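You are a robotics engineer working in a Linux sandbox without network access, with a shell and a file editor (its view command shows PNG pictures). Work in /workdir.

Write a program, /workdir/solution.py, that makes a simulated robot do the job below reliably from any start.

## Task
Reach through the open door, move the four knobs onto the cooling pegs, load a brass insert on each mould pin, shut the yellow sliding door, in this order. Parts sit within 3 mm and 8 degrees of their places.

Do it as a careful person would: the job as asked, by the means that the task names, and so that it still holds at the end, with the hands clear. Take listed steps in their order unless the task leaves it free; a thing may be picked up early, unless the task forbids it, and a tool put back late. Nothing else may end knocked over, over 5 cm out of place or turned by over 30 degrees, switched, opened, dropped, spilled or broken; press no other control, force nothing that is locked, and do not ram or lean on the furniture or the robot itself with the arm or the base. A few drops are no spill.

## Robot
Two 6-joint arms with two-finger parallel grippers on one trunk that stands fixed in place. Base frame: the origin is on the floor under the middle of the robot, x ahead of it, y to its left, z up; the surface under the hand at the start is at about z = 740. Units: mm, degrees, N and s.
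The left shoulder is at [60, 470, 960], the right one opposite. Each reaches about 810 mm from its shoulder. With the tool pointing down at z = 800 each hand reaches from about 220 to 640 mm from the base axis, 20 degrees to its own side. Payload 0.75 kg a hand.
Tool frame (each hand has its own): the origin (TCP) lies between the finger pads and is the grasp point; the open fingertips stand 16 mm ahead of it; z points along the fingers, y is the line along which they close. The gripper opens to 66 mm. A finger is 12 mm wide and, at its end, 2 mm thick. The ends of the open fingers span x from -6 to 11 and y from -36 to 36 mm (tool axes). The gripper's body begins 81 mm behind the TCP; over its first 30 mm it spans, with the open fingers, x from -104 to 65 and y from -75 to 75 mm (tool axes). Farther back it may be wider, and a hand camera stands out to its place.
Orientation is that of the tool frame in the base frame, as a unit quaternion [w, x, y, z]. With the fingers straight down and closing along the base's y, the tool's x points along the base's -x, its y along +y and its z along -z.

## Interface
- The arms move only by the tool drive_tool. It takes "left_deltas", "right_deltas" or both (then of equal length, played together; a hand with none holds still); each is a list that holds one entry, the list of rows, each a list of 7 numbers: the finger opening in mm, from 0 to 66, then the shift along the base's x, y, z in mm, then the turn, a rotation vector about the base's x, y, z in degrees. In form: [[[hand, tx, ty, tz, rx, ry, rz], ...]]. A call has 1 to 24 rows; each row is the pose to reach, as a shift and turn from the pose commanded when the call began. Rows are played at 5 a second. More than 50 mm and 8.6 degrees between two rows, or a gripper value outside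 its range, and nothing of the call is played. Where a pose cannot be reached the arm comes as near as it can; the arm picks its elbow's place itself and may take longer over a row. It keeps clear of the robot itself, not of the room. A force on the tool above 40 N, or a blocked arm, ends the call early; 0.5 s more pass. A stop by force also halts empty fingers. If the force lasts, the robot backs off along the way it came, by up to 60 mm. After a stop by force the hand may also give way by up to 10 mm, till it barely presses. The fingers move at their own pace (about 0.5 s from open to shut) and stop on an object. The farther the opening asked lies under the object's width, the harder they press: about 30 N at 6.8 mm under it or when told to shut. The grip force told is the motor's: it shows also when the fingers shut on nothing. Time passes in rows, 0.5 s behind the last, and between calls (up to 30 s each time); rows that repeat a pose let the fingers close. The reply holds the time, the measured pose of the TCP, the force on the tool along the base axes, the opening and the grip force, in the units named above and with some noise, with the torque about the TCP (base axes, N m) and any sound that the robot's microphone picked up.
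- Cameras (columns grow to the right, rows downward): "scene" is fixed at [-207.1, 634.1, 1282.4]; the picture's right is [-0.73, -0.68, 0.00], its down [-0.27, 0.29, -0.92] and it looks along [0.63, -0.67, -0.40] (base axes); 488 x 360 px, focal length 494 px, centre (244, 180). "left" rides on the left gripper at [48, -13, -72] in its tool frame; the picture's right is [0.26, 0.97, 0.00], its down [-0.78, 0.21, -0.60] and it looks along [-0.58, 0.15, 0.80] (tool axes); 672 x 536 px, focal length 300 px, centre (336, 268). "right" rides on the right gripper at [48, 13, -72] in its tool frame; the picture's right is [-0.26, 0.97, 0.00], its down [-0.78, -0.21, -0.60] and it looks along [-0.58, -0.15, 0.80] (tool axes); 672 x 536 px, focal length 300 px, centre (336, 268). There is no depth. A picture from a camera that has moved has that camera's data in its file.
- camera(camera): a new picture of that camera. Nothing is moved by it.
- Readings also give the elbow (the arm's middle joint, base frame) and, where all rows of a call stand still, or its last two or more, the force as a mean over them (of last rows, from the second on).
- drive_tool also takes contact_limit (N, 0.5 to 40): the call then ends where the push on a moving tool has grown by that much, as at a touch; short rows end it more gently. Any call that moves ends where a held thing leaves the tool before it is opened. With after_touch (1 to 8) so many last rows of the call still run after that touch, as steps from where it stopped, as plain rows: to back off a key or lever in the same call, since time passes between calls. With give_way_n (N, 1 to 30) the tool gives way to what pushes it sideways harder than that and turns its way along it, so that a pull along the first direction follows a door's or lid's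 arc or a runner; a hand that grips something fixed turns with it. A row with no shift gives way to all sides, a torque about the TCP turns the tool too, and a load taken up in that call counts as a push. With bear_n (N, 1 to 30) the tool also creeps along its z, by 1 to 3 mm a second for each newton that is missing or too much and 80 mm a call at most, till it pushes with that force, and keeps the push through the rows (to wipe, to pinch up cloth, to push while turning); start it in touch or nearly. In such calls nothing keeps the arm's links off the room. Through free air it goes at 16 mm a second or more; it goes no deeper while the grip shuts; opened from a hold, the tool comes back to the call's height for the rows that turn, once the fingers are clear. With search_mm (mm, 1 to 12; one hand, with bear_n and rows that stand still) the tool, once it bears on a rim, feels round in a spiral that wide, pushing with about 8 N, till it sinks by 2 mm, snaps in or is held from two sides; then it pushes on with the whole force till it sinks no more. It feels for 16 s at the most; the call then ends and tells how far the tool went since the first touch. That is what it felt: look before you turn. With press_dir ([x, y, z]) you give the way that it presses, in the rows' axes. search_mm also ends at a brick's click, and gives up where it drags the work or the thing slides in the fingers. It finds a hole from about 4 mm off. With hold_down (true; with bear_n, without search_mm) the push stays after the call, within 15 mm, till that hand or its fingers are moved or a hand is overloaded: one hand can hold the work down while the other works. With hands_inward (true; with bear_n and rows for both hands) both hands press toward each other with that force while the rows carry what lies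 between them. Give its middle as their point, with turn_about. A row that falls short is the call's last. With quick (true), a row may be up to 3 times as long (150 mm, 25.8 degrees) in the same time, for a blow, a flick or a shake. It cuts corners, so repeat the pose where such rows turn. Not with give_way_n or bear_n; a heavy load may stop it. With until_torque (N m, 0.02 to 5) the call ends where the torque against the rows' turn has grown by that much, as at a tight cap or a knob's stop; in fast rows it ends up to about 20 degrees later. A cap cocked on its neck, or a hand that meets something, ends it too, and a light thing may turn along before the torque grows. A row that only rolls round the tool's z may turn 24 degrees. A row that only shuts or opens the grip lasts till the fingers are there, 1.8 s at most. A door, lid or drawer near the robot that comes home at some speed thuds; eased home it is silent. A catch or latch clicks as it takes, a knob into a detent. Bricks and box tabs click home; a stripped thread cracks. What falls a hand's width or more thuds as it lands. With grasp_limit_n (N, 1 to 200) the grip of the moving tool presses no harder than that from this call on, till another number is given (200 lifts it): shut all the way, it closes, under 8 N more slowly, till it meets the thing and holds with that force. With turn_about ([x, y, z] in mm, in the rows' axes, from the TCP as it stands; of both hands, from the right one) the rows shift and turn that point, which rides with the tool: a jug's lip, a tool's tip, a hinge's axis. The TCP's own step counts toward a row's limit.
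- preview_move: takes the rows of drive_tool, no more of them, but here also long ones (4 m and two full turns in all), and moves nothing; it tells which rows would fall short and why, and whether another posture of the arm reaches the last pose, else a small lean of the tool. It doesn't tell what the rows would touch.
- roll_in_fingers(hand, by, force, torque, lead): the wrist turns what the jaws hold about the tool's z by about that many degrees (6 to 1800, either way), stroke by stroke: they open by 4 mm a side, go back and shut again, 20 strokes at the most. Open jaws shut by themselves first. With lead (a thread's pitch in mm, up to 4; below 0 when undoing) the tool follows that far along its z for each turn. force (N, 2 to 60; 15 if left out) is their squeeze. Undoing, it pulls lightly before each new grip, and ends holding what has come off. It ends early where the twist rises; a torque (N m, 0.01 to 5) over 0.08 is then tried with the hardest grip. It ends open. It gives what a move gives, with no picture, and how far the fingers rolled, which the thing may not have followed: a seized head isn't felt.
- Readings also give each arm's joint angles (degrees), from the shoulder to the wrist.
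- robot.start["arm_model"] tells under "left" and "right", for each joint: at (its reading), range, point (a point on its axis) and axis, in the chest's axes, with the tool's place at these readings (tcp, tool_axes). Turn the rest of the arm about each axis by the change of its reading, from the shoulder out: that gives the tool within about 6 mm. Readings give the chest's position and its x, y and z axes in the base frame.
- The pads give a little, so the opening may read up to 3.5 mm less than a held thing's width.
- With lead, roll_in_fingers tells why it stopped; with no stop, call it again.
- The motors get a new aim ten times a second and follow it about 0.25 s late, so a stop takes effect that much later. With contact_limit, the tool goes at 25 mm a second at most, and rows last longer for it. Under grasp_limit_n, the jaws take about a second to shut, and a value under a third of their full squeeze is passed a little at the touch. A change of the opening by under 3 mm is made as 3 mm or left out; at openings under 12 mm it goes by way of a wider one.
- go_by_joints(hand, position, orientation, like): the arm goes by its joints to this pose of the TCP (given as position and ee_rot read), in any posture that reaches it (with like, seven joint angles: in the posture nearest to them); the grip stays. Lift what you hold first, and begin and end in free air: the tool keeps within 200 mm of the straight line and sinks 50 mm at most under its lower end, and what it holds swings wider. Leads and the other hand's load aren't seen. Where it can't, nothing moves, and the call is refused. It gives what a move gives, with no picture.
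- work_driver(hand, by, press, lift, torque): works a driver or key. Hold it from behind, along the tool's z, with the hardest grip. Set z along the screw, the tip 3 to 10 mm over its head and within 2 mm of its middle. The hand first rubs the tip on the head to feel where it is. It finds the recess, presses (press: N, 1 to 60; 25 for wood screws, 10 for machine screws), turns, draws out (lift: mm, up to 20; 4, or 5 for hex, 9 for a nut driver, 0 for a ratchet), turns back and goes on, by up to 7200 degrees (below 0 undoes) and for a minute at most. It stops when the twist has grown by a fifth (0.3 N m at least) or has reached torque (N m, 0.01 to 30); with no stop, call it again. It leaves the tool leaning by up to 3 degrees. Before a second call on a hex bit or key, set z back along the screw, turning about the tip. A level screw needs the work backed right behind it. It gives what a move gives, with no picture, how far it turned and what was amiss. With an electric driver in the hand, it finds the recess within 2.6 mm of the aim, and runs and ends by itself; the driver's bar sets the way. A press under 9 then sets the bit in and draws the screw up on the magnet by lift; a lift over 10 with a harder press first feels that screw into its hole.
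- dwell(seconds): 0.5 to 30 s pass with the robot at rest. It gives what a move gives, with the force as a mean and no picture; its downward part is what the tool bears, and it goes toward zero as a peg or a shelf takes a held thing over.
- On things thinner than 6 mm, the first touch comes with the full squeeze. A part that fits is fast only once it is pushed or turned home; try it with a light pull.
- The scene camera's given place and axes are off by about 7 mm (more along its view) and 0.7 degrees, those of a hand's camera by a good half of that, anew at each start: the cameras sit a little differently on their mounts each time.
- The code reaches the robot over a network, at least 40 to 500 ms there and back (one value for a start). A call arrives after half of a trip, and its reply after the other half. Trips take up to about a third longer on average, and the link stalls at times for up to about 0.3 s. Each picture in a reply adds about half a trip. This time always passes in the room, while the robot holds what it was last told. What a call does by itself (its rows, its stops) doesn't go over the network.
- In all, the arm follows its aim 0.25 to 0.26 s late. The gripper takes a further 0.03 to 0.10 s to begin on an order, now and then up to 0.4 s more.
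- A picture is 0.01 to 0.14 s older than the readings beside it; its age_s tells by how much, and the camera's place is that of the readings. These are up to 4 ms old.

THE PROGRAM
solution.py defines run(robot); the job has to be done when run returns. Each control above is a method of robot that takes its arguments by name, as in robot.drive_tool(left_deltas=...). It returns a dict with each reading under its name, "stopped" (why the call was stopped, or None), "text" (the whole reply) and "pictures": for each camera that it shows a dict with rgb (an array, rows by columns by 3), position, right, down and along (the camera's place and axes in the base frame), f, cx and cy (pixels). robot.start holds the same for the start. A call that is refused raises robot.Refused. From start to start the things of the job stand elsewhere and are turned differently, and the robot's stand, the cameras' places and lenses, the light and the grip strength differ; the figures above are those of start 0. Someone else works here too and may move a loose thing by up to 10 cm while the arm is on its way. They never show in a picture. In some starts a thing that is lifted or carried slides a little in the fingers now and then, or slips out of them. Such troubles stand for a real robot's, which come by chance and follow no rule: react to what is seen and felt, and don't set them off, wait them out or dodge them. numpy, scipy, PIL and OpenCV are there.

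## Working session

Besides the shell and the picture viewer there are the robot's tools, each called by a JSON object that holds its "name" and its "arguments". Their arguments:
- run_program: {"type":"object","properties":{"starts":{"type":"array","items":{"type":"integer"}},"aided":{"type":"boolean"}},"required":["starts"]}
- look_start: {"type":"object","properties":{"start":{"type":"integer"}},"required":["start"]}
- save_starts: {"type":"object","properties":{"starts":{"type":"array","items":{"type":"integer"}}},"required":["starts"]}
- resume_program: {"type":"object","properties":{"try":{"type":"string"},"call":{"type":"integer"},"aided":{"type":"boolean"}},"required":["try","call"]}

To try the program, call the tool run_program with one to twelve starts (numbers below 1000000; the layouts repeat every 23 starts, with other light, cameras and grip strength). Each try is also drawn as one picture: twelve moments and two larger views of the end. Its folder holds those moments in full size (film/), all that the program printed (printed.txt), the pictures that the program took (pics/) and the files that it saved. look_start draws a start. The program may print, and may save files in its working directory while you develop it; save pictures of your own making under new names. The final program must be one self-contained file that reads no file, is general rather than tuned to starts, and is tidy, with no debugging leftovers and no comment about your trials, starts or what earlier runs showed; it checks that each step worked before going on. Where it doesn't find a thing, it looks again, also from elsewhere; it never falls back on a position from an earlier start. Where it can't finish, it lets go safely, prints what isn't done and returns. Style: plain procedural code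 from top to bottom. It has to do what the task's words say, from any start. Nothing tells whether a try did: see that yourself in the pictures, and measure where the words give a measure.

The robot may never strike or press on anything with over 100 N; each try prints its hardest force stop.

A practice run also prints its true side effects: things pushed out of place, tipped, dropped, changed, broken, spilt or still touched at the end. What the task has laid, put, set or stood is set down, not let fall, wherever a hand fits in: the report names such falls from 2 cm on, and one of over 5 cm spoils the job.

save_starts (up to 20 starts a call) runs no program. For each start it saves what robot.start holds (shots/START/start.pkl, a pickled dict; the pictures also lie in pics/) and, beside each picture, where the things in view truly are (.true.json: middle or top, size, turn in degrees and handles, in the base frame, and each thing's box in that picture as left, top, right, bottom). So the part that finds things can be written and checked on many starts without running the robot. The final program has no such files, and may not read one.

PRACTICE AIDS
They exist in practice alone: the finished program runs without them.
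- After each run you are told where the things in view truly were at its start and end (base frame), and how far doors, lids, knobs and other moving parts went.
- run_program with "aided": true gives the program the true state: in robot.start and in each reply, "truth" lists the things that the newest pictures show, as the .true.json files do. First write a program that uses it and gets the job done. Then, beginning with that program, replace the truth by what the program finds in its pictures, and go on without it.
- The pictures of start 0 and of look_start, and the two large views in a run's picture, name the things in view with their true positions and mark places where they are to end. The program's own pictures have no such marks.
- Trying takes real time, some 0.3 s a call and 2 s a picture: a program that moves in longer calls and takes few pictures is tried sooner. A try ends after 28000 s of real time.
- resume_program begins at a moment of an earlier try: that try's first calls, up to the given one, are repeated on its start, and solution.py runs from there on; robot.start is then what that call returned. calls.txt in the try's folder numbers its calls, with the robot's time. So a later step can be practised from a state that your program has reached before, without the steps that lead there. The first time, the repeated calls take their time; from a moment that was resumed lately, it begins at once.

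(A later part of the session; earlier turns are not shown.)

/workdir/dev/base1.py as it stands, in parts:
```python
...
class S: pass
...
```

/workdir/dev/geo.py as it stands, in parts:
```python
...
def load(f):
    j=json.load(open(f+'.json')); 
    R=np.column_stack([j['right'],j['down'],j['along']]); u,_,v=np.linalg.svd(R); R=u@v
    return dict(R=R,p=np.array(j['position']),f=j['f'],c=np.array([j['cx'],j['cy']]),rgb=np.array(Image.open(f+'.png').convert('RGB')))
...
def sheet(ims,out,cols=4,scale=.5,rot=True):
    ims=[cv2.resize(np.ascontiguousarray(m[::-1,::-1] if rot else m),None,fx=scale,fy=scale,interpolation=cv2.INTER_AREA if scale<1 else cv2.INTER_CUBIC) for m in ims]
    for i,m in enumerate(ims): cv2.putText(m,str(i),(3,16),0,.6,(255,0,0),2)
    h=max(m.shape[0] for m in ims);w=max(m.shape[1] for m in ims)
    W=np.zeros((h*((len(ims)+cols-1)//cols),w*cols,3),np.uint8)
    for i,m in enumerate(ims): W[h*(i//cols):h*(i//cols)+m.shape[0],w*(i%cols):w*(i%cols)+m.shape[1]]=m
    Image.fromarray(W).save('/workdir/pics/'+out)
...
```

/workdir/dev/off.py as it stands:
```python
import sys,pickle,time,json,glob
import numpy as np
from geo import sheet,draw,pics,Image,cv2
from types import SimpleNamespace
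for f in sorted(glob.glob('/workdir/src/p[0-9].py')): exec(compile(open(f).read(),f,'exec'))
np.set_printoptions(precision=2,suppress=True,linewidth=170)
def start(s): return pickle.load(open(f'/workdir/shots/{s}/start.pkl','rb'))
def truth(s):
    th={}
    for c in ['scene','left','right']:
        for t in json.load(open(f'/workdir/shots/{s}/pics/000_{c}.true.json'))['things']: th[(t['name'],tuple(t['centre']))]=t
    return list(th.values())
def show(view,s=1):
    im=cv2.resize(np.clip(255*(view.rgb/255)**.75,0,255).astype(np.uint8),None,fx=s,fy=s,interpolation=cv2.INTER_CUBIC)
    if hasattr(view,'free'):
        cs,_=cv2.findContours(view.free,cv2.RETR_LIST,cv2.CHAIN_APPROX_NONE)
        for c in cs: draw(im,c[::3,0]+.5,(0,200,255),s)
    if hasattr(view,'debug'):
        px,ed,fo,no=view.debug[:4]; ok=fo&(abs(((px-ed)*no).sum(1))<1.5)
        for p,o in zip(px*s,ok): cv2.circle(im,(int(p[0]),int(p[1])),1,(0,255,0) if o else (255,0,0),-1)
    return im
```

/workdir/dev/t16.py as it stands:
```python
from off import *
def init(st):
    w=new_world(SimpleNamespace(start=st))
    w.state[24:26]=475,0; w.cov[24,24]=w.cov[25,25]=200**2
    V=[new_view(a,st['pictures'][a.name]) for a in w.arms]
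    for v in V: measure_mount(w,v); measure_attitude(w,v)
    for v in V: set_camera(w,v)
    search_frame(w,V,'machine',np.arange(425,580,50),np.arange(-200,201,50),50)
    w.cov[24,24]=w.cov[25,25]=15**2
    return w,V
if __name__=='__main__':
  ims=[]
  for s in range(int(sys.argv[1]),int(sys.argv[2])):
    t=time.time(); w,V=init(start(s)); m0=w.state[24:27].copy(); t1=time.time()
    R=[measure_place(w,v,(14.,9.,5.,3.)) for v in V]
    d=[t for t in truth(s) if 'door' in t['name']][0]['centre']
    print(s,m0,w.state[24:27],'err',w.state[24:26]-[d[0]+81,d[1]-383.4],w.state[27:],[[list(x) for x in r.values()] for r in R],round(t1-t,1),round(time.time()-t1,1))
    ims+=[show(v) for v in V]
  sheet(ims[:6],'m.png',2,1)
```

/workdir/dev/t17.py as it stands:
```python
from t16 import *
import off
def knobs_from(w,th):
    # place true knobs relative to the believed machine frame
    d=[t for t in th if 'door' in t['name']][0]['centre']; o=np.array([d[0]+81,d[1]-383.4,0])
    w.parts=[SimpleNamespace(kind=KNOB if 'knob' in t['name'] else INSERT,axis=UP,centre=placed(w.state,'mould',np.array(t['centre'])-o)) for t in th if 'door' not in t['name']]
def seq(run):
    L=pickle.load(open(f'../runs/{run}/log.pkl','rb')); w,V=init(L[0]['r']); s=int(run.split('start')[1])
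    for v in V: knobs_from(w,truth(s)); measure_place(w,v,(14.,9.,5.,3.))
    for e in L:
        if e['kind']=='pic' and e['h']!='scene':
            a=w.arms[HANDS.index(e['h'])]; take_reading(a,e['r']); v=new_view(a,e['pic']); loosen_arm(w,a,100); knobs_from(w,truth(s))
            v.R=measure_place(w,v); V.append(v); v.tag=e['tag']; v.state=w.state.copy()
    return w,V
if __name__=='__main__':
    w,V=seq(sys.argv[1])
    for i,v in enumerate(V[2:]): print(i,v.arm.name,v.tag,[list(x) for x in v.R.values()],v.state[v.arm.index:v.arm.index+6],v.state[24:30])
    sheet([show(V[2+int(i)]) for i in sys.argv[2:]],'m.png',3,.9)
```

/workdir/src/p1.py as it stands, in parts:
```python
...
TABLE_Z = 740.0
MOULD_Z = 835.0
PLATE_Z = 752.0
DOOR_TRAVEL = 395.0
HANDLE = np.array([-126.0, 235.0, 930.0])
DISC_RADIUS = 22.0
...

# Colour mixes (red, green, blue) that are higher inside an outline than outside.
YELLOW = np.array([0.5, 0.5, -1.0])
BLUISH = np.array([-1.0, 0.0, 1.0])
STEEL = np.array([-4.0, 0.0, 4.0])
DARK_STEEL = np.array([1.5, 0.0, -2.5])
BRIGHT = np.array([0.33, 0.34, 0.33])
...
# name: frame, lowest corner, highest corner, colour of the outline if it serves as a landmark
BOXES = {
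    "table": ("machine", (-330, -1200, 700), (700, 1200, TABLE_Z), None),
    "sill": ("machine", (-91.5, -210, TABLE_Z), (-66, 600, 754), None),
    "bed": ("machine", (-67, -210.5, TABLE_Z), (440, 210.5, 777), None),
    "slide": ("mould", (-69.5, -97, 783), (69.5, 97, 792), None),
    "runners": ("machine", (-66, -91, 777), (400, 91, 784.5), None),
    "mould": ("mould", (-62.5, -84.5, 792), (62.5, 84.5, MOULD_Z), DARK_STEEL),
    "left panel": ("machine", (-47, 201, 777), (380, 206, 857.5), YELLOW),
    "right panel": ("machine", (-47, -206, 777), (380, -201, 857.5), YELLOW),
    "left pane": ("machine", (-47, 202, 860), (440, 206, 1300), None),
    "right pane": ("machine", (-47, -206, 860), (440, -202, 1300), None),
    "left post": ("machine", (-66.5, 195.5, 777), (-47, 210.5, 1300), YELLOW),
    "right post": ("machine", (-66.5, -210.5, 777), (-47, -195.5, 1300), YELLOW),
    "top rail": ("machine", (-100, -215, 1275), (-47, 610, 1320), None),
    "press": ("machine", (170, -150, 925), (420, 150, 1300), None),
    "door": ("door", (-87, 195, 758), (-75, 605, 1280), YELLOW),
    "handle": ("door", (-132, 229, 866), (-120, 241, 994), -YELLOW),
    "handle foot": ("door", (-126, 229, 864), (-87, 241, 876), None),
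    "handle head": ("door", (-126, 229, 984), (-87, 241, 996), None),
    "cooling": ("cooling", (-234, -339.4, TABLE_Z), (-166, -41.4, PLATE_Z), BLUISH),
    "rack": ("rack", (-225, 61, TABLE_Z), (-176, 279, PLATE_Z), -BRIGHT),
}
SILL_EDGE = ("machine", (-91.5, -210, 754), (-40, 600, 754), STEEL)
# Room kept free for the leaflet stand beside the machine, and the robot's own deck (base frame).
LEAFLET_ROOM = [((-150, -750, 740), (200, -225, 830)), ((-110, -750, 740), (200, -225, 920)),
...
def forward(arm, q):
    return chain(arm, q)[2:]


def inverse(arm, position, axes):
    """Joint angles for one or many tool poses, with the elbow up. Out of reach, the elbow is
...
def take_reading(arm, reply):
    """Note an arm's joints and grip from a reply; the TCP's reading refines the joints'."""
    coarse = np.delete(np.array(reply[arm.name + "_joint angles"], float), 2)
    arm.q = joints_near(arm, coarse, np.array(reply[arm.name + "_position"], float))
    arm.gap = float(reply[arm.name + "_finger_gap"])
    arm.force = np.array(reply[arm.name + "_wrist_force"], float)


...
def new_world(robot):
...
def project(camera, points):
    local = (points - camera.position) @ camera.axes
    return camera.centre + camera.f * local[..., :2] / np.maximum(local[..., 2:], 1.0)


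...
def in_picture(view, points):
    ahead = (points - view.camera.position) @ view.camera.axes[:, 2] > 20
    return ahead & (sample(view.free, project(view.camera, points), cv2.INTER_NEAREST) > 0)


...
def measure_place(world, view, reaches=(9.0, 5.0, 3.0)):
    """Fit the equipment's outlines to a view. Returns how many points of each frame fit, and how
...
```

View /workdir/pics/m.png

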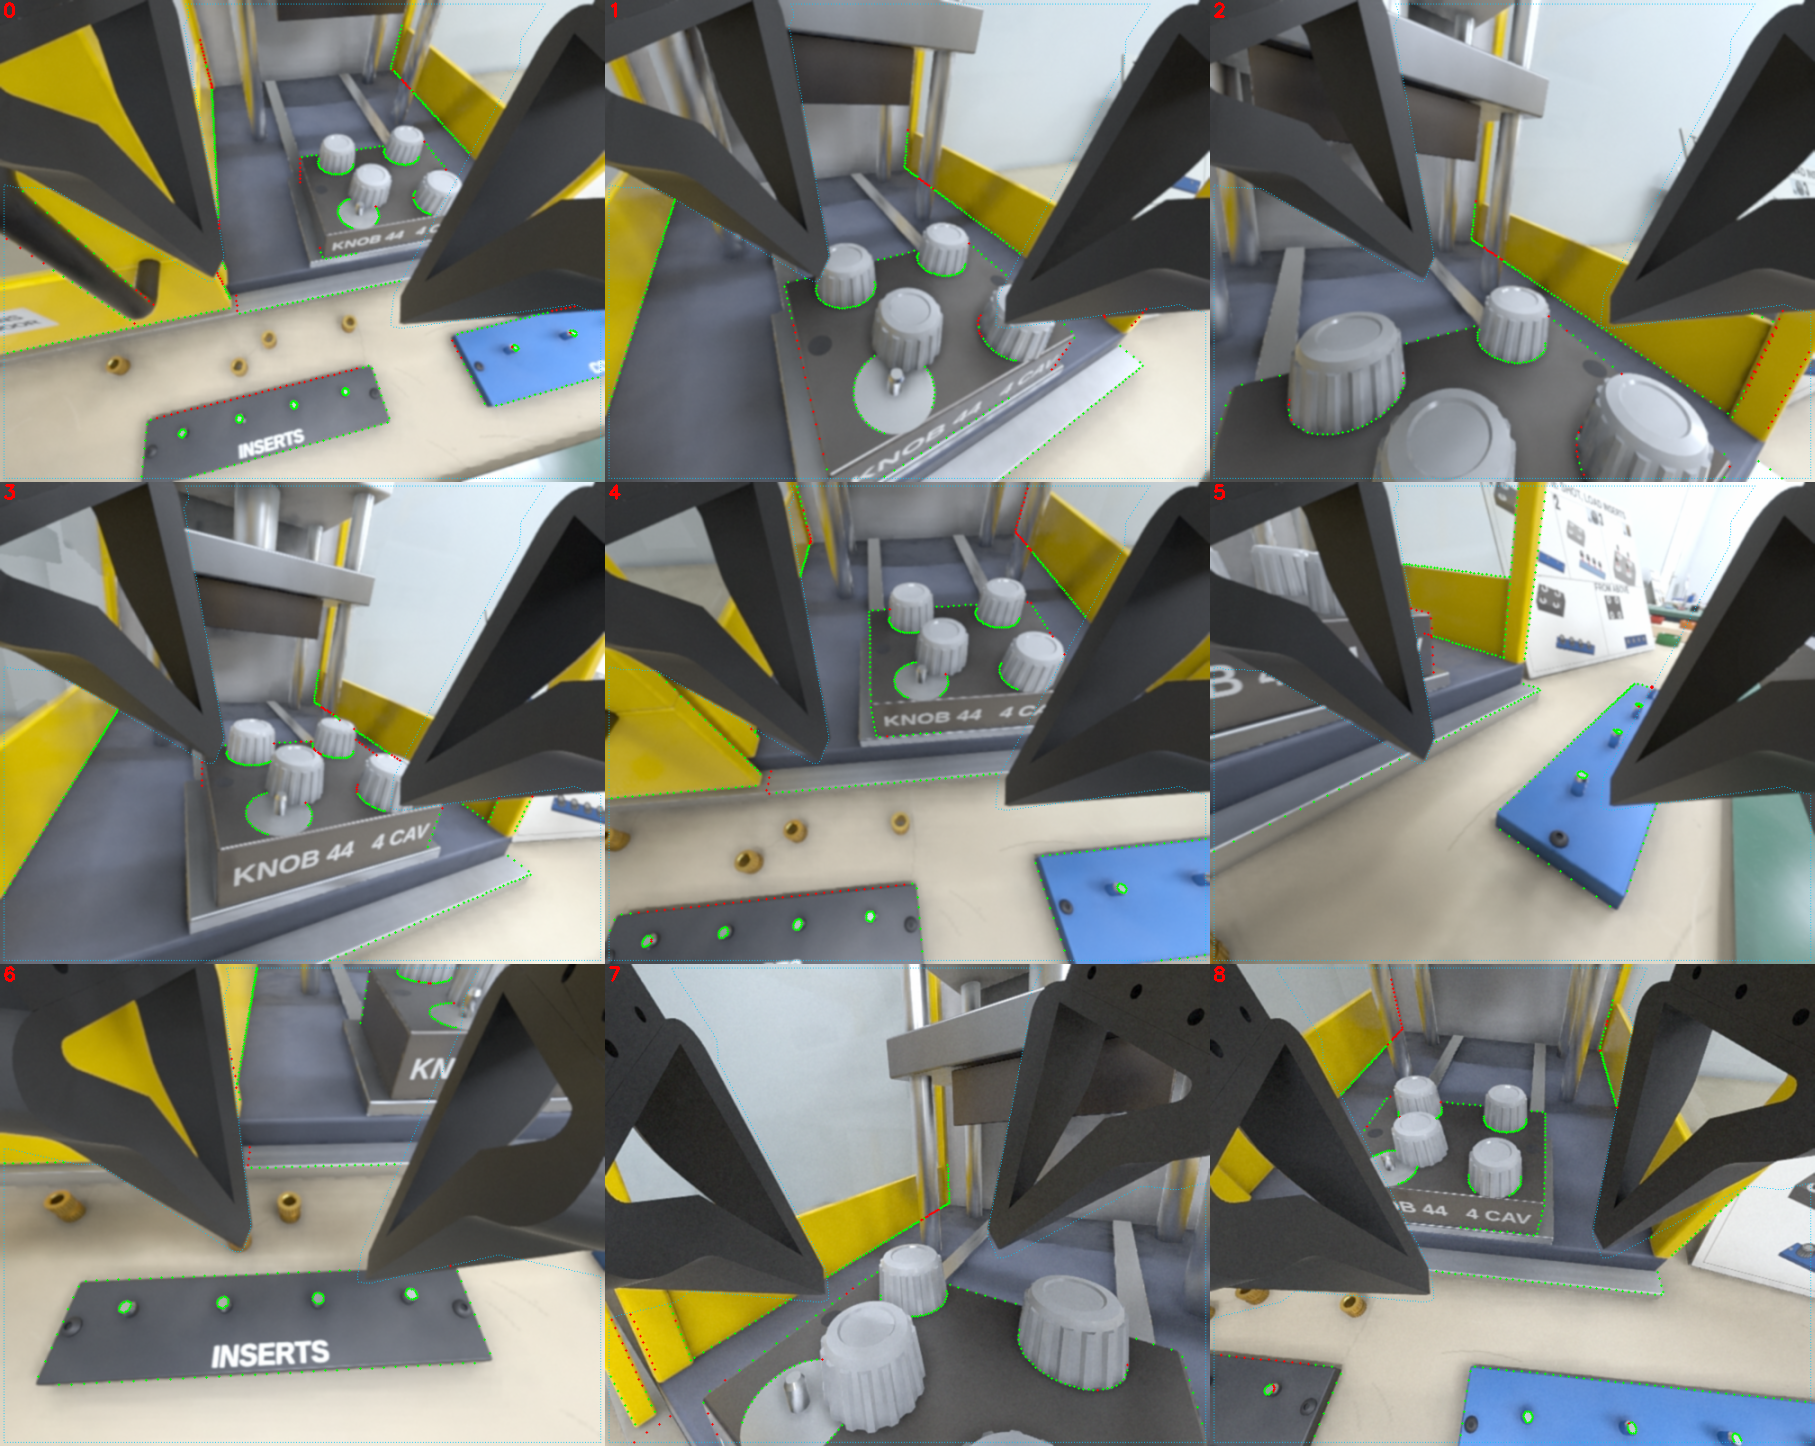

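```bash
cd /workdir; python3 - <<'E'
s=open('src/p1.py').read()
a=s.index('HANDLE = '); b=s.index('# Colour mixes')
s=s[:a]+'''HANDLE = np.array([-126.2, 235.4, 930.0])
DISC_RADIUS = 21.8
PIN_RADIUS, PIN_TOP_RADIUS = 4.0, 2.9
PIN_HEIGHT = {"mould": 15.0, "cooling": 13.8, "rack": 6.8}
PINS = {
    "mould": [(x, y, MOULD_Z) for x in (42.2, -42.2) for y in (43.6, -43.6)],
    "cooling": [(-193.0, -190.0 + 70.0 * k, PLATE_Z) for k in (1.5, 0.5, -0.5, -1.5)],
    "rack": [(-193.0, 170.0 + 50.0 * k, PLATE_Z) for k in (1.5, 0.5, -0.5, -1.5)],
}

'''+s[b:]
a=s.index('BOXES = {'); b=s.index('# Room kept free')
s=s[:a]+'''BOXES = {
    "table": ("machine", (-330, -1200, 700), (700, 1200, TABLE_Z), None),
    "sill": ("machine", (-92.6, -210, TABLE_Z), (-66, 600, 754), None),
    "bed": ("machine", (-67, -210, TABLE_Z), (440, 210, 779.7), None),
    "slide": ("mould", (-69.5, -97, 783), (69.5, 97, 789.5), None),
    "runners": ("machine", (-66, -91, 779.7), (400, 91, 784.5), None),
    "mould": ("mould", (-63.7, -84.6, 789.5), (62.2, 84.6, MOULD_Z), DARK_STEEL),
    "left panel": ("machine", (-48, 200, 779.7), (402.6, 205, 860.2), YELLOW),
    "right panel": ("machine", (-48, -205, 779.7), (402.6, -200, 860.2), YELLOW),
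    "left pane": ("machine", (-48, 202, 866), (440, 205, 1300), None),
    "right pane": ("machine", (-48, -205, 866), (440, -202, 1300), None),
    "left post": ("machine", (-66, 194.8, 779.7), (-48, 210, 1300), YELLOW),
    "right post": ("machine", (-66, -210, 779.7), (-48, -194.8, 1300), YELLOW),
    "top rail": ("machine", (-100, -215, 1275), (-47, 610, 1320), None),
    "press": ("machine", (170, -150, 925), (420, 150, 1300), None),
    "door": ("door", (-85.8, 195.6, 758), (-75.5, 605, 1280), YELLOW),
    "handle": ("door", (-131.7, 229.9, 866), (-120.7, 240.9, 994), -YELLOW),
    "handle foot": ("door", (-126, 229.9, 864), (-86, 240.9, 876), None),
    "handle head": ("door", (-126, 229.9, 984), (-86, 240.9, 996), None),
    "cooling": ("cooling", (-234.7, -339.6, TABLE_Z), (-165.6, -40.7, PLATE_Z), BLUISH),
    "rack": ("rack", (-224.8, 60.5, TABLE_Z), (-175.5, 279.8, PLATE_Z), -BRIGHT),
}
SILL_EDGE = ("machine", (-92.6, -209.7, 753.6), (-70, 190, 753.6), STEEL)
'''+s[b:]
open('src/p1.py','w').write(s)
E
cd dev; cat > t18.py <<'E'
from off import *
L=pickle.load(open('../runs/006_start6/log.pkl','rb'))
print(L[0]['r']['text'][:300]); print(list(L[1]['r'].keys())); print(L[1]['r']['text'])
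for e in L[:60]:
    if e['kind']=='step': print(e['h'][0],'dq',e['q1']-e['q0'],'err',e['q']-e['q1'],'du',e['want']-e['u'])
E
python3 t18.py; cat e3.py | head -40; ls ../runs ../runs/006_start6; head -30 ../runs/006_start6/calls.txt
```

```text
time_s: 0.0
left_position: [274.0, 91.6, 1071.8]
left_ee_rot: [-0.007, -0.002, 1.0, 0.009]
left_wrist_force: [-0.3, 0.1, -0.6]
left_wrist_torque: [-0.01, 0.0, -0.04]
left_finger_gap: 66.0
left_finger_force: 0.1
left_joint angles: [60.4, 16.4, 0.0, 65.8, 0.2, 99.1, 60.6]
left_elbow: [130.0, 345.8, 12
['stopped', 'text', 'time_s', 'left_position', 'left_ee_rot', 'left_wrist_force', 'left_wrist_torque', 'left_finger_gap', 'left_finger_force', 'left_joint angles', 'left_elbow', 'right_position', 'right_ee_rot', 'right_wrist_force', 'right_wrist_torque', 'right_finger_gap', 'right_finger_force', 'right_joint angles', 'right_elbow', "right joints allow a turn about the tool's z of", 'chest position', 'chest axes', 'truth', 'pictures']
time_s: 2.4
left_position: [273.8, 91.9, 1072.0]
left_ee_rot: [-0.007, -0.002, 1.0, 0.01]
left_wrist_force: [-1.0, 2.8, -1.5]
left_wrist_torque: [-0.07, -0.05, -0.01]
left_finger_gap: 66.0
left_finger_force: 0.0
left_joint angles: [60.4, 16.5, 0.0, 65.7, 0.2, 99.2, 60.6]
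left_elbow: [130.0, 345.8, 1231.1]
right_position: [238.1, -303.3, 1004.0]
right_ee_rot: [-0.001, -0.371, 0.928, 0.004]
right_wrist_force: [3.0, 3.4, 2.1]
right_wrist_torque: [-0.11, 0.04, 0.01]
right_finger_gap: 66.0
right_finger_force: 0.0
right_joint angles: [42.7, -20.8, 0.0, 121.9, 0.5, 78.8, -1.0]
right_elbow: [23.0, -504.0, 1262.2]
right joints allow a turn about the tool's z of: [170.0, -170.0]
chest position: [-0.0, 0.1, 960.0]
chest axes: [[1.0, 0.0, 0.0], [0.0, 1.0, 0.0], [0.0, 0.0, 1.0]]
r dq [-16.6  -30.3   49.42  -0.05 -19.95 -59.86] err [-0.64 -0.92 -0.01  0.48  0.87 -0.95] du [-0.15 -0.8   0.45 -0.2  -0.25 -0.2 ]
r dq [ 0.64  0.92  0.01 -0.48 -0.87  0.95] err [-0.09  0.9   0.12 -0.09  0.    0.22] du [ 0.3  1.6  0.  -0.4  0.   0.4]
r dq [ 0.09 -0.9  -0.12  0.09 -0.   -0.22] err [-0.11 -0.51 -0.38  0.47 -0.15 -0.63] du [ 0.   -1.6  -0.78  0.4   0.   -0.4 ]
r dq [ 0.11  0.51  0.38 -0.47  0.15  0.63] err [-0.11  0.72  0.39 -0.24 -0.15  0.13] du [ 0.    1.6   0.9  -0.4   0.35  0.4 ]
l dq [ -5.4   -1.95  20.53  -0.14 -19.97 -30.7 ] err [-0.3  -0.33  0.77  0.24 -0.19 -0.37] du [-0.15 -0.8   0.45 -0.2  -0.25 -0.2 ]
l dq [ 0.3   0.33 -0.77 -0.24  0.19  0.37] err [-0.01  0.22 -0.04  0.24  0.08 -0.19] du [ 0.3  1.6 -0.9  0.   0.5  0.4]
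l dq [  0.1   11.81 -10.17  -5.05 -10.77  -1.65] err [ 0.09  0.02  0.39  0.25 -0.4  -0.03] du [ 0.    0.    0.    0.   -0.42 -0.4 ]
l dq [-0.09 -0.02 -0.39 -0.25  0.4   0.03] err [-0.1   0.03  0.02 -0.05 -0.07 -0.15] du [-0.21  0.    0.    0.    0.5   0.  ]
l dq [ 0.1  -0.03 -0.02  0.05  0.07  0.15] err [-0.03  0.13 -0.24 -0.06  0.24 -0.24] du [0.2  0.   0.   0.4  0.   0.25]
l dq [ -3.72   5.07  -4.76   0.31 -11.12 -14.79] err [-0.34  0.45 -0.34  0.85  0.16 -0.38] du [-0.3   0.15 -0.24  0.   -0.5  -0.4 ]
l dq [ 0.34 -0.45  0.34 -0.85 -0.16  0.38] err [ 0.16  0.1   0.01  0.16 -0.2  -0.15] du [ 0.3 -1.6  0.9 -0.4  0.   0.4]
l dq [-0.16 -0.1  -0.01 -0.16  0.2   0.15] err [ 0.06 -0.02  0.16 -0.3   0.04  0.22] du [-0.3  0.   0.   0.   0.5  0. ]
l dq [-0.06  0.02 -0.16  0.3  -0.04 -0.22] err [-0.02 -0.18  0.07 -0.27 -0.14  0.19] du [ 0.    0.   -0.74  0.4  -0.46 -0.4 ]
l dq [ 0.02  0.18 -0.07  0.27  0.14 -0.19] err [-0.04 -0.18  0.05  0.18  0.06  0.03] du [0.   1.4  0.   0.   0.36 0.  ]
l dq [ 0.04  0.18 -0.05 -0.18 -0.06 -0.03] err [-0.02 -0.06 -0.05  0.08 -0.19 -0.2 ] du [ 0.24  0.    0.   -0.4  -0.44  0.  ]
l dq [ -1.82   0.45   7.69   4.49 -13.29 -12.93] err [-0.43 -0.37  0.99  0.85 -0.63 -0.92] du [-0.3   0.    0.85  0.4  -0.19 -0.2 ]
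l dq [ 0.43  0.37 -0.99 -0.85  0.63  0.92] err [ 0.19  0.01 -0.32  0.05  0.46  0.1 ] du [ 0.3  0.  -0.9 -0.4  0.5  0.4]
l dq [-0.19 -0.01  0.32 -0.05 -0.46 -0.1 ] err [ 0.04  0.22 -0.21 -0.19 -0.13  0.04] du [-0.3  0.   0.9  0.  -0.5 -0.4]
l dq [-0.04 -0.22  0.21  0.19  0.13 -0.04] err [ 0.02  0.23 -0.07  0.03  0.31 -0.17] du [ 0.   -1.38  0.    0.21  0.5   0.  ]
l dq [-0.02 -0.23  0.07 -0.03 -0.31  0.17] err [ 0.03  0.08  0.05 -0.09 -0.2   0.34] du [ 0.    0.    0.    0.   -0.5   0.23]
l dq [-0.03 -0.08 -0.05  0.09  0.2  -0.34] err [ 0.    0.11 -0.98 -0.21  0.91 -0.1 ] du [ 0.    0.   -0.85  0.    0.5  -0.4 ]
l dq [-0.    0.26  1.36  0.21 -1.66  0.1 ] err [-0.01 -0.1   0.62  0.01 -0.49  0.24] du [ 0.   1.6  0.9  0.  -0.5  0.4]
l dq [ 0.01  0.1  -0.62 -0.01  0.49 -0.24] err [-0.    0.02  0.08  0.04  0.09 -0.14] du [ 0.   0.  -0.9  0.   0.5 -0.4]
l dq [ 0.   -0.02 -0.08 -0.04 -0.09  0.14] err [ 0.02  0.2  -0.2   0.01 -0.33  0.  ] du [ 0.   0.   0.   0.  -0.5  0.4]
l dq [-0.02 -0.2   0.2  -0.01  0.33 -0.  ] err [-0.1   0.12  0.13  0.33  0.1  -0.25] du [ 0.   -1.38  0.7   0.    0.5   0.  ]
l dq [ 0.1  -0.12 -0.13 -0.33 -0.1   0.25] err [ 0.12 -0.08  0.02 -0.87 -0.49  0.45] du [ 0.2  0.  -0.9 -0.4 -0.5  0. ]
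l dq [-0.12  0.08 -0.02  0.87  0.49 -0.45] err [ 0.03  0.04 -0.53  0.49  0.91 -0.31] du [-0.18  1.52  0.    0.4   0.5  -0.4 ]
l dq [-0.05  0.49 -0.41 -0.49 -0.5   0.31] err [-0.14 -0.1   0.27  0.26 -0.44 -0.06] du [ 0.    0.04  0.   -0.4  -0.5   0.4 ]
l dq [ 0.14  0.1  -0.27 -0.26  0.44  0.06] err [ 0.09  0.08 -0.22 -0.49  0.48  0.38] du [0.16 0.   0.   0.   0.5  0.  ]
l dq [-0.09 -0.08  0.22  0.49 -0.48 -0.38] err [ 0.02  0.04  0.06  0.21 -0.31 -0.51] du [-0.21 -1.52  0.9   0.4  -0.5  -0.4 ]
l dq [-0.02 -0.04 -0.06 -0.21  0.31  0.51] err [-0.    0.08  0.14  0.08 -0.16 -0.03] du [ 0.    0.   -0.84 -0.4   0.5   0.4 ]
l dq [ 0.   -0.08 -0.14 -0.08  0.16  0.03] err [-0.11 -0.01  0.18  0.11 -0.14 -0.05] du [0. 0. 0. 0. 0. 0.]
l dq [ 0.11  0.01 -0.18 -0.11  0.14  0.05] err [-0.09 -0.05 -0.12  0.    0.09  0.14] du [0.19 0.   0.   0.   0.   0.  ]
l dq [  1.65   2.78  -3.99  -7.1  -11.35  10.74] err [ 0.07  0.06  0.51 -0.26 -0.5   0.02] du [ 0.    1.54  0.    0.   -0.41  0.14]
l dq [-0.07 -0.06 -0.51  0.26  0.5  -0.02] err [-0.13  0.05 -0.25 -0.29  0.42  0.71] du [-0.3 -1.6  0.   0.4  0.5  0. ]
l dq [ 0.13 -0.05  0.25  0.29 -0.42 -0.71] err [ 0.02 -0.01 -0.06  0.08 -0.1  -0.2 ] du [ 0.17  0.    0.9   0.   -0.5  -0.4 ]
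l dq [-0.02  0.01  0.06 -0.08  0.1   0.2 ] err [ 0.02  0.03  0.   -0.06  0.14 -0.07] du [ 0.   0.   0.  -0.4  0.5  0.4]
l dq [-0.02 -0.03 -0.    0.06 -0.14  0.07] err [ 0.03 -0.03  0.08  0.05  0.18  0.13] du [ 0.    0.    0.    0.34 -0.36  0.  ]
l dq [-0.03  0.03 -0.08 -0.05 -0.18 -0.13] err [ 0.02 -0.08 -0.37  0.01 -0.09 -0.21] du [ 0.    0.   -0.82 -0.35  0.   -0.27]
l dq [  8.37 -17.55  26.74 -20.41  -0.31  34.37] err [ 0.34 -0.03 -0.64 -0.93  0.85  0.6 ] du [ 0.09 -0.12  0.9   0.   -0.09  0.4 ]
l dq [-0.34  0.03  0.64  0.93 -0.85 -0.6 ] err [-0.13 -0.17  0.14  0.59 -0.17 -0.23] du [-0.3  0.   0.   0.4 -0.5 -0.4]
l dq [ 0.13  0.17 -0.14 -0.59  0.17  0.23] err [ 0.04 -0.19  0.24 -0.55 -0.42  0.54] du [ 0.3   1.43 -0.9  -0.4   0.5   0.4 ]
l dq [-0.04  0.19 -0.24  0.55  0.42 -0.54] err [ 0.05 -0.06  0.1  -0.26  0.06  0.25] du [-0.26  0.    0.    0.4   0.   -0.4 ]
l dq [ -1.75  12.72 -28.22  27.76  44.68  -5.3 ] err [ 0.25  0.12 -0.1  -0.49  0.18  0.2 ] du [0. 0. 0. 0. 0. 0.]
l dq [  5.92   5.34  -1.51   0.49  -4.03 -20.2 ] err [-0.37 -0.01  0.08  1.04 -0.34 -0.4 ] du [ 0.3  0.   0.   0.  -0.5  0. ]
l dq [  2.2   -1.76  19.94  -1.04 -42.92 -19.6 ] err [-0.03 -0.4   0.27  0.52  0.29 -0.91] du [ 0.  -1.6  0.9 -0.4  0.   0. ]
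l dq [ 0.03  0.4  -0.27 -0.52 -0.29  0.91] err [-0.03  0.1   0.38 -0.13 -0.61  0.28] du [ 0.   1.6 -0.9  0.   0.   0.4]
l dq [ 0.03 -0.1  -0.38  0.13  0.61 -0.28] err [ 0.    0.17 -0.52  0.78  0.88 -0.64] du [ 0.  -1.6  0.   0.4  0.5 -0.4]
l dq [-0.   -0.17  0.52 -0.78 -0.88  0.64] err [ 0.02 -0.04  0.64 -0.27 -0.85  0.36] du [ 0.   0.   0.9 -0.4 -0.5  0.4]
l dq [-0.02  0.04 -0.64  0.27  0.85 -0.36] err [-0.05 -0.02 -0.32 -0.24  0.52  0.34] du [ 0.    1.56 -0.9   0.4   0.5  -0.4 ]
l dq [ 0.05  0.02  0.32  0.24 -0.52 -0.34] err [ 0.   -0.    0.03 -0.26 -0.22 -0.08] du [ 0.   0.   0.9  0.  -0.5  0. ]
def run(robot):
    init(robot)
    d=[t for t in robot.start['truth'] if 'door' in t['name']][0]['centre']
    M=np.array([d[0]+81,d[1]-383.5,0])
    move('right',*nat('right',[240,-300,1000],0))
    for h,sg in [('left',1),('right',-1)]:
        o=-sg*-1
        move(h,*nat(h,M+[-170,sg*130,980],0,sg*30)); look(h,'high')
        move(h,*nat(h,M+[-110,sg*70,940],10,sg*25),tol=.6,n=6); look(h,'mould')
        move(h,*nat(h,M+[-50,sg*45,930],20,sg*10),tol=.6,n=6); look(h,'mould')
        move(h,*nat(h,M+[-42,sg*43,895],25,0),tol=.6,n=6); look(h,'mould')
        move(h,*nat(h,M+[-42,sg*43,890],25,0),tol=.6,n=6)
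        move(h,*nat(h,M+[-40,sg*41,890],25,0),tol=.6,n=6)
        move(h,*nat(h,M+[-10,0,910],38,sg*5),tol=.6,n=6); look(h,'mould')
        move(h,*nat(h,M+[-110,sg*60,920],35,sg*20),tol=.6,n=6); look(h,'mould')
        move(h,*nat(h,M+[-150,sg*60,920],0,sg*40)); look(h,'mould')
        if h=='left':
            move(h,*nat(h,M+[-190,20,880],0,20)); look(h,'table')
            move(h,*nat(h,M+[-190,-20,820],25,0),tol=.6,n=6); look(h,'table')
            move(h,*nat(h,M+[-190,150,830],0,40),tol=.6,n=6); look(h,'table')
            for g in [44,16,0,66]: grip(h,g); look(h,'fingers')
            move(h,*nat(h,M+[-210,280,900],0,10)); look(h,'table')
            move(h,*nat(h,[230,300,1000],0,0)); look(h,'table')
        else:
            move(h,*nat(h,M+[-170,-170,900],0,-40)); look(h,'table')
            move(h,*nat(h,M+[-170,-110,820],0,-40),tol=.6,n=6); look(h,'table')
            move(h,*nat(h,M+[-170,-130,810],20,-20),tol=.6,n=6); look(h,'table')
            for g in [44,16,0,66]: grip(h,g); look(h,'fingers')
            move(h,*nat(h,M+[-170,-50,830],25,0),tol=.6,n=6); look(h,'table')
            move(h,*nat(h,M+[-170,-50,880],0,-20)); look(h,'table')
    save()
../runs:
002_start1
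004_start0
005_start0
005_start6
006_start1
006_start4
006_start6
007_start6
008_start6

../runs/006_start6:
calls.txt
film
film.png
log.pkl
pics
printed.txt
solution.py
1 2.4 s drive_tool
2 3.7 s drive_tool
3 5.0 s drive_tool
4 6.3 s drive_tool
5 8.1 s drive_tool
6 9.4 s drive_tool
7 9.6 s camera
8 11.4 s drive_tool
9 12.6 s drive_tool
10 13.9 s drive_tool
11 14.1 s camera
12 15.7 s drive_tool
13 16.9 s drive_tool
14 18.2 s drive_tool
15 19.5 s drive_tool
16 20.8 s drive_tool
17 22.0 s drive_tool
18 22.2 s camera
19 23.6 s drive_tool
20 24.9 s drive_tool
21 26.1 s drive_tool
22 27.4 s drive_tool
23 28.7 s drive_tool
24 30.0 s drive_tool
25 30.1 s camera
26 31.5 s drive_tool
27 32.8 s drive_tool
28 34.1 s drive_tool
29 35.3 s drive_tool
30 36.6 s drive_tool
```

```bash
cd /workdir/dev; cat kin.py; cat > t19.py <<'E'
from off import *
for run in ['006_start6','006_start1']:
  L=pickle.load(open(f'../runs/{run}/log.pkl','rb')); w=new_world(SimpleNamespace(start=L[0]['r']))
  for a in w.arms: a.aim=forward(a,a.q)
  out=[]
  for e in L:
    if e['kind']=='step':
        a=w.arms[HANDS.index(e['h'])]; pa,Ra=forward(a,e['q0']+e['u']); pb,Rb=forward(a,e['q1']+e['want'])
        a.aim=(a.aim[0]+pb-pa,Rb@Ra.T@a.aim[1]); q0=a.q; take_reading(a,e['r']); c=inverse(a,*a.aim)
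        out.append((a.name[0],a.q-q0,c-a.q,a.q))
  for o in out[:34]: print(o[0],'moved',o[1],'cmd-q',o[2])
  for h in 'lr':
    D=np.array([o[1] for o in out if o[0]==h]); S=np.array([o[2] for o in out if o[0]==h])
    for j in range(6):
        print(h,j,[(round(S[m,j].mean(),2),round(S[m,j].std(),2),m.sum()) if m.any() else None for m in (D[:,j]>2,(D[:,j]>.15)&(D[:,j]<=2),(D[:,j]<-.15)&(D[:,j]>=-2),D[:,j]<-2)])
E
python3 t19.py | sed 's/np.float64//g; s/np.int64//g'
```

```text
import numpy as np
from scipy.spatial.transform import Rotation as Rot
SH={'left':np.array([60.,470,960]),'right':np.array([60.,-470,960])}
SG={'left':-1,'right':1}
L1,A1,L2,L3=305.85,np.radians(11.23),300.,199.7
def Ry(a): c,s=np.cos(a),np.sin(a); return np.array([[c,0,s],[0,1,0],[-s,0,c]])
def Rz(a): c,s=np.cos(a),np.sin(a); return np.array([[c,-s,0],[s,c,0],[0,0,1]])
def fk(h,q):
    q=np.radians(q); s=SG[h]
    B=Rz(s*q[0]); e=SH[h]+(B@Ry(q[1]+A1))[:,2]*L1; F=B@Ry(q[1]+q[2]); w=e+F[:,2]*L2
    R=F@Rz(s*q[3])@Ry(q[4])@Rz(s*q[5]); return w+R[:,2]*L3,R
def ik(h,p,R):
    s=SG[h]; w=p-R[:,2]*L3-SH[h]; hd=np.arctan2(w[1],w[0]); r=np.hypot(w[0],w[1]); d=np.hypot(r,w[2])
    a=np.arctan2(r,w[2]); up=a-np.arccos((L1**2+d*d-L2**2)/(2*L1*d)); fo=a+np.arccos((L2**2+d*d-L1**2)/(2*L2*d))
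    M=(Rz(hd)@Ry(fo)).T@R
    return np.degrees([s*hd,up-A1,fo-up+A1,s*np.arctan2(M[1,2],M[0,2]),np.arccos(M[2,2]),s*np.arctan2(M[2,1],-M[2,0])])
def pose(r, h):
    q = r[h+'_ee_rot']
    return np.array(r[h+'_position'], float), Rot.from_quat([q[1], q[2], q[3], q[0]]).as_matrix()
r moved [-17.24 -31.23  49.41   0.38 -19.08 -60.8 ] cmd-q [ 0.47  0.17  0.42 -0.65 -1.06  0.71]
r moved [ 0.58  1.81  0.14 -0.61 -0.88  1.2 ] cmd-q [ 0.79  0.92  0.23 -0.9  -1.    0.85]
r moved [ 0.02 -1.32 -0.58  0.51 -0.03 -0.9 ] cmd-q [ 0.88 -0.26 -0.06 -0.96 -1.02  1.15]
r moved [-0.05  1.24  0.77 -0.64  0.01  0.8 ] cmd-q [ 1.02  0.67  0.41 -1.13 -0.51  1.35]
l moved [ -5.7   -2.25  21.18   0.1  -19.98 -31.1 ] cmd-q [ 0.13 -0.43 -0.29 -0.39 -0.16  0.15]
l moved [ 0.29  0.57 -0.84 -0.    0.31  0.2 ] cmd-q [ 0.44  0.93 -1.14 -0.62  0.24  0.71]
l moved [  0.2   11.81  -9.76  -4.8  -11.2   -1.7 ] cmd-q [ 0.3   0.93 -1.51 -0.89  0.2   0.35]
l moved [-0.22  0.07 -0.49 -0.21  0.48 -0.2 ] cmd-q [ 0.22  0.85 -1.42 -0.93  0.63  0.56]
l moved [ 0.07  0.06 -0.19 -0.01  0.22  0.  ] cmd-q [ 0.45  0.77 -1.26 -0.47  0.48  0.97]
l moved [ -3.95   5.51  -5.07   0.82 -10.98 -14.9 ] cmd-q [ 0.32  0.45 -1.05 -0.83 -0.38  0.64]
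l moved [ 0.46 -0.32  0.29 -0.51 -0.3   0.  ] cmd-q [ 0.51 -1.23 -0.16 -1.58 -0.21  1.41]
l moved [-0.16 -0.21  0.31 -0.29  0.03  0.3 ] cmd-q [ 0.21 -1.13 -0.49 -1.44  0.47  1.24]
l moved [-0.04 -0.08 -0.25 -0.11  0.03  0.  ] cmd-q [ 0.18 -1.01 -1.17 -0.65 -0.07  0.65]
l moved [-0.04  0.03 -0.09  0.52  0.29 -0.2 ] cmd-q [ 0.24  0.48 -1.07 -0.88  0.12  0.65]
l moved [ 0.02  0.12 -0.09 -0.09 -0.26 -0.2 ] cmd-q [ 0.49  0.55 -1.02 -1.37 -0.13  0.81]
l moved [ -2.2    0.04   8.78   5.17 -14.03 -13.7 ] cmd-q [ 0.53  0.74 -0.88 -1.64  0.07  1.59]
l moved [ 0.59  0.39 -1.34 -0.68  1.14  0.8 ] cmd-q [ 0.66  0.78 -1.51 -2.17  0.12  2.02]
l moved [-0.13  0.23  0.06 -0.31 -0.53  0.1 ] cmd-q [ 0.3   0.51 -0.31 -1.93 -0.34  1.46]
l moved [-0.05 -0.01  0.18  0.31  0.39 -0.3 ] cmd-q [ 0.3  -1.06 -0.32 -1.84 -0.09  1.71]
l moved [ 0.01 -0.11  0.03 -0.1  -0.38  0.4 ] cmd-q [ 0.28 -1.15 -0.3  -1.82 -0.51  1.76]
l moved [-0.04 -0.04 -0.86 -0.11  0.87 -0.3 ] cmd-q [ 0.28 -1.17 -0.35 -1.58 -0.7   1.28]
l moved [-0.01  0.12  2.06  0.2  -2.26  0.3 ] cmd-q [ 0.29  0.52 -0.1  -1.64 -0.58  1.59]
l moved [-0.01  0.18 -0.7   0.1   0.81 -0.4 ] cmd-q [ 0.3   0.45 -0.95 -1.7  -0.41  1.28]
l moved [ 0.02  0.16 -0.21  0.   -0.52  0.1 ] cmd-q [ 0.29  0.3  -0.84 -1.78 -0.47  1.77]
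l moved [-0.04 -0.12  0.41 -0.01  0.31  0.  ] cmd-q [ 0.32 -1.16 -0.37 -1.76  0.06  1.74]
l moved [ 0.19 -0.14 -0.24 -1.1  -0.41  0.6 ] cmd-q [ 0.42 -1.08 -1.21 -1.42 -0.13  1.4 ]
l moved [-0.07  0.08 -0.44  1.31  1.25 -0.6 ] cmd-q [ 0.19  0.37 -0.71 -1.42 -0.41  1.13]
l moved [-0.22  0.48 -0.34 -0.11 -0.65  0.  ] cmd-q [ 0.36  0.44 -0.78 -2.26 -0.75  1.89]
l moved [ 0.24  0.08 -0.28 -0.79  0.62  0.5 ] cmd-q [ 0.42  0.45 -0.76 -1.68 -0.43  1.39]
l moved [-0.1   0.01  0.16  0.8  -0.63 -1.  ] cmd-q [ 0.22 -1.14  0.16 -1.63 -0.79  1.66]
l moved [-0.   -0.02  0.23 -0.2  -0.07  0.6 ] cmd-q [ 0.21 -1.13 -0.99 -2.03  0.12  1.94]
l moved [-0.1  -0.06  0.    0.    0.09  0.  ] cmd-q [ 0.31 -1.14 -1.14 -2.11  0.19  1.96]
l moved [ 0.04 -0.01 -0.37 -0.21  0.33  0.3 ] cmd-q [ 0.56 -1.12 -0.96 -2.    0.01  1.69]
l moved [  1.71   2.88  -3.62  -7.3  -11.63  10.7 ] cmd-q [ 0.5   0.52 -1.53 -2.64  0.18  2.73]
l 0 [((0.35), (0.02), (3)), ((0.5), (0.17), (11)), ((0.17), (0.16), (7)), ((0.31), (0.15), (5))]
l 1 [((0.72), (0.2), (5)), ((0.78), (0.35), (10)), ((-0.69), (0.5), (5)), ((-0.29), (0.48), (6))]
l 2 [((-0.27), (0.32), (7)), ((-0.5), (0.39), (13)), ((-0.99), (0.49), (22)), ((-1.17), (0.51), (5))]
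l 3 [((-0.82), (0.82), (2)), ((-1.28), (0.65), (16)), ((-1.56), (0.65), (20)), ((-1.65), (0.74), (3))]
l 4 [((-0.06), (0.51), (4)), ((0.06), (0.36), (21)), ((-0.2), (0.41), (20)), ((-0.1), (0.33), (8))]
l 5 [((1.7), (0.83), (3)), ((1.75), (0.5), (15)), ((1.25), (0.63), (19)), ((0.9), (0.74), (8))]
r 0 [((0.43), (0.11), (4)), ((0.43), (0.23), (9)), ((0.11), (0.2), (6)), ((0.16), (0.23), (3))]
r 1 [((0.87), (0.23), (8)), ((0.81), (0.28), (18)), ((-0.61), (0.46), (8)), ((-0.31), (0.4), (4))]
r 2 [((-0.17), (0.34), (5)), ((-0.4), (0.34), (16)), ((-1.13), (0.33), (21)), ((-1.32), (0.16), (8))]
r 3 [((-1.41), (1.08), (3)), ((-1.35), (0.72), (20)), ((-1.57), (0.67), (22)), ((-1.38), (0.48), (4))]
r 4 [((0.49), (0.14), (2)), ((0.23), (0.29), (21)), ((-0.03), (0.44), (19)), ((-0.15), (0.43), (8))]
r 5 [((1.21), (0.49), (4)), ((1.6), (0.86), (23)), ((1.4), (0.84), (18)), ((1.04), (0.85), (6))]
r moved [-20.38 -52.94  79.26   1.13 -27.49 -63.8 ] cmd-q [ 0.94 -0.11  1.27 -1.23 -1.53  1.25]
r moved [ 1.06  1.07  1.08 -1.43 -1.29  1.4 ] cmd-q [ 1.17  1.18  0.96 -1.34 -1.51  1.59]
r moved [-0.04 -1.01 -0.27  0.17  0.03  0.3 ] cmd-q [ 1.25  0.12  0.14 -0.95 -1.6   1.36]
l moved [  6.39   0.56  18.54   0.09 -19.47  -9.1 ] cmd-q [ 0.37  0.68  0.26 -0.07 -0.45  0.18]
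l moved [  2.33  11.96  -6.9   -5.19 -14.68  -0.5 ] cmd-q [ 0.23  0.7  -1.26 -0.28  0.52  0.26]
l moved [-0.1 -0.2 -0.9 -0.1  1.4  0.5] cmd-q [-0.03 -0.7  -0.99 -0.49  0.52  0.36]
l moved [-0.02  0.17  0.58 -0.11 -0.8  -0.6 ] cmd-q [-0.02  0.7  -0.31 -0.46  0.29  0.12]
l moved [-0.01  0.29 -0.5   0.1   0.6   0.2 ] cmd-q [-0.04  0.46 -1.08 -0.17  0.58  0.5 ]
l moved [-0.07 -0.51  0.19 -0.09 -0.3  -0.1 ] cmd-q [ 0.05 -0.89 -0.18 -0.47  0.1   0.2 ]
l moved [ 0.07  0.4  -0.03 -0.21  0.15  0.2 ] cmd-q [ 0.26  0.55 -1.04 -0.25  0.55  0.39]
l moved [ -3.65   5.35  -4.05   0.91 -11.95 -15.5 ] cmd-q [ 0.18  0.61 -1.31 -0.68  0.    0.5 ]
l moved [ 0.47  0.32 -0.91 -0.91  0.52  0.3 ] cmd-q [ 0.24  0.4  -0.82 -0.77  0.07  0.94]
l moved [-0.28 -0.28  0.71  0.51 -0.83  0.3 ] cmd-q [ 0.04 -1.13 -0.13 -0.74 -0.06  0.74]
l moved [ -2.18   1.35   6.42   5.3  -13.07 -14.9 ] cmd-q [ 0.12  0.57 -0.18 -1.2  -0.31  1.08]
l moved [ 0.05  0.39 -0.38 -0.31 -0.04  0.  ] cmd-q [ 0.55  0.53 -1.11 -1.58  0.35  1.74]
l moved [ 0.36 -0.07  0.22 -0.69  0.06  0.8 ] cmd-q [ 0.36 -1.07 -0.36 -0.98  0.28  1.43]
l moved [-0.33 -0.04 -0.36  1.29 -0.03 -0.7 ] cmd-q [ 0.16 -1.04 -0.92 -1.16 -0.19  1.14]
l moved [ 0.22 -0.14  0.45 -0.79 -0.22  0.6 ] cmd-q [ 0.38 -0.91 -0.21 -1.53 -0.02  1.38]
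l moved [-0.03  0.27 -0.4   0.19  0.29 -0.5 ] cmd-q [ 0.11  0.39 -0.91 -1.18  0.18  1.29]
l moved [-0.08  0.48  0.6  -0.2  -1.09  0.5 ] cmd-q [ 0.13  0.35 -0.12 -1.44 -0.03  1.5 ]
l moved [-0.   -0.1  -0.35  0.2   0.53 -0.8 ] cmd-q [ 0.43 -1.19 -0.85 -1.64  0.18  1.86]
l moved [-0.02 -0.08  0.3  -0.4  -0.71  1.3 ] cmd-q [ 0.45 -1.12 -0.04 -1.27  0.16  1.37]
l moved [ 0.04  0.06  0.08  0.11  0.5  -0.5 ] cmd-q [ 0.48  0.38 -0.08 -0.93  0.48  0.94]
l moved [-0.02  0.25 -0.37  0.7   0.11 -0.8 ] cmd-q [ 0.47  0.17 -0.61 -1.32 -0.19  1.35]
l moved [ 0.01 -0.09  0.35 -0.7  -0.15  0.4 ] cmd-q [ 0.47 -1.33  0.14 -1.48 -0.19  1.9 ]
l moved [ 0.18  0.19 -0.68  0.1   0.43  1.  ] cmd-q [ 0.34  0.4  -0.92 -1.06  0.11  1.07]
l moved [-0.01  0.27 -0.29 -0.3  -0.28 -1.  ] cmd-q [ 0.04  0.29 -0.87 -1.15 -0.21  1.04]
l moved [-0.24 -0.04  0.21  0.79  0.12 -0.4 ] cmd-q [ 0.09 -1.26 -0.13 -0.99  0.19  1.51]
l moved [-0.01 -0.05 -0.05 -0.4  -0.34  0.9 ] cmd-q [ 0.52 -1.29 -1.   -1.55  0.04  1.61]
l moved [ 0.18 -0.25 -0.17 -0.28  0.2  -0.4 ] cmd-q [ 0.46 -1.11 -0.8  -1.3   0.54  1.35]
l moved [-0.03 -0.07  0.67  0.49  0.26  0.  ] cmd-q [ 0.19  0.49 -0.52 -0.98  0.34  1.26]
l moved [  2.48   2.59  -3.79  -9.61 -11.87  13.9 ] cmd-q [ 0.44  0.69 -1.28 -2.92  0.04  3.05]
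l moved [-0.02  0.1   0.48 -1.7  -0.24  1.8 ] cmd-q [ 0.09  0.53 -0.54 -1.66  0.21  1.5 ]
l moved [ 0.02  0.08 -0.73  1.4   0.57 -1.9 ] cmd-q [ 0.   -1.08 -1.03 -1.29  0.39  1.35]
l 0 [((0.42), (0.19), (7)), ((0.4), (0.14), (8)), ((0.07), (0.1), (5)), ((0.08), (0.24), (5))]
l 1 [((0.7), (0.14), (5)), ((0.68), (0.34), (22)), ((-0.68), (0.36), (9)), ((-0.09), (0.32), (4))]
l 2 [((-0.25), (0.32), (7)), ((-0.27), (0.2), (19)), ((-0.96), (0.15), (18)), ((-0.99), (0.38), (5))]
l 3 [((-0.55), (0.65), (2)), ((-0.91), (0.51), (19)), ((-1.06), (0.61), (22)), ((-1.23), (1.12), (4))]
l 4 [((0.12), (0.35), (5)), ((0.31), (0.17), (16)), ((-0.0), (0.21), (20)), ((0.01), (0.34), (7))]
l 5 [((1.4), (1.12), (4)), ((1.1), (0.63), (22)), ((1.01), (0.59), (18)), ((0.65), (0.51), (8))]
r 0 [((0.22), (0.09), (3)), ((0.52), (0.19), (17)), ((0.19), (0.14), (13)), ((0.53), (0.25), (4))]
r 1 [((1.07), (0.35), (8)), ((0.93), (0.33), (11)), ((-0.46), (0.35), (6)), ((-0.43), (0.38), (5))]
r 2 [((-0.37), (0.75), (6)), ((-0.74), (0.54), (18)), ((-1.49), (0.58), (27)), ((-1.75), (0.76), (9))]
r 3 [((-1.39), (0.83), (3)), ((-1.21), (0.46), (25)), ((-1.61), (0.62), (22)), ((-1.59), (0.34), (5))]
r 4 [((0.79), (0.46), (3)), ((0.33), (0.51), (24)), ((0.06), (0.53), (23)), ((0.03), (0.68), (9))]
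r 5 [((1.28), (0.64), (5)), ((1.52), (0.75), (20)), ((1.15), (0.64), (20)), ((1.35), (0.74), (6))]
```

```bash
cd /workdir/dev; cat > t20.py <<'E'
from t17 import *
ims=[]
def crops(w,v,maxd):
    for p in w.parts:
        if p.kind is INSERT and in_picture(v,p.centre[None])[0]:
            d=np.linalg.norm(p.centre-v.camera.position)
            if d<maxd:
                u=project(v.camera,p.centre); s=26*300/d
                M=np.array([[150/(2*s),0,75-u[0]*150/(2*s)],[0,150/(2*s),75-u[1]*150/(2*s)]])
                im=cv2.warpAffine(np.clip(v.rgb,0,255).astype(np.uint8),M,(150,150),flags=cv2.INTER_CUBIC); ims.append(im)
for run in ['006_start6','006_start1']:
    w,V=seq(run); k=len(ims)
    for v in V[2:]: crops(w,v,230)
    ims[k:]=ims[k:][:20]
for s in [0,2,5,12,17,3]:
    w,V=init(start(s))
    for v in V: knobs_from(w,truth(s)); measure_place(w,v,(14.,9.,5.,3.))
    knobs_from(w,truth(s)); crops(w,V[0],600)
sheet(ims,'m.png',10,1)
E
python3 t20.py
```

```text
(no output)
```

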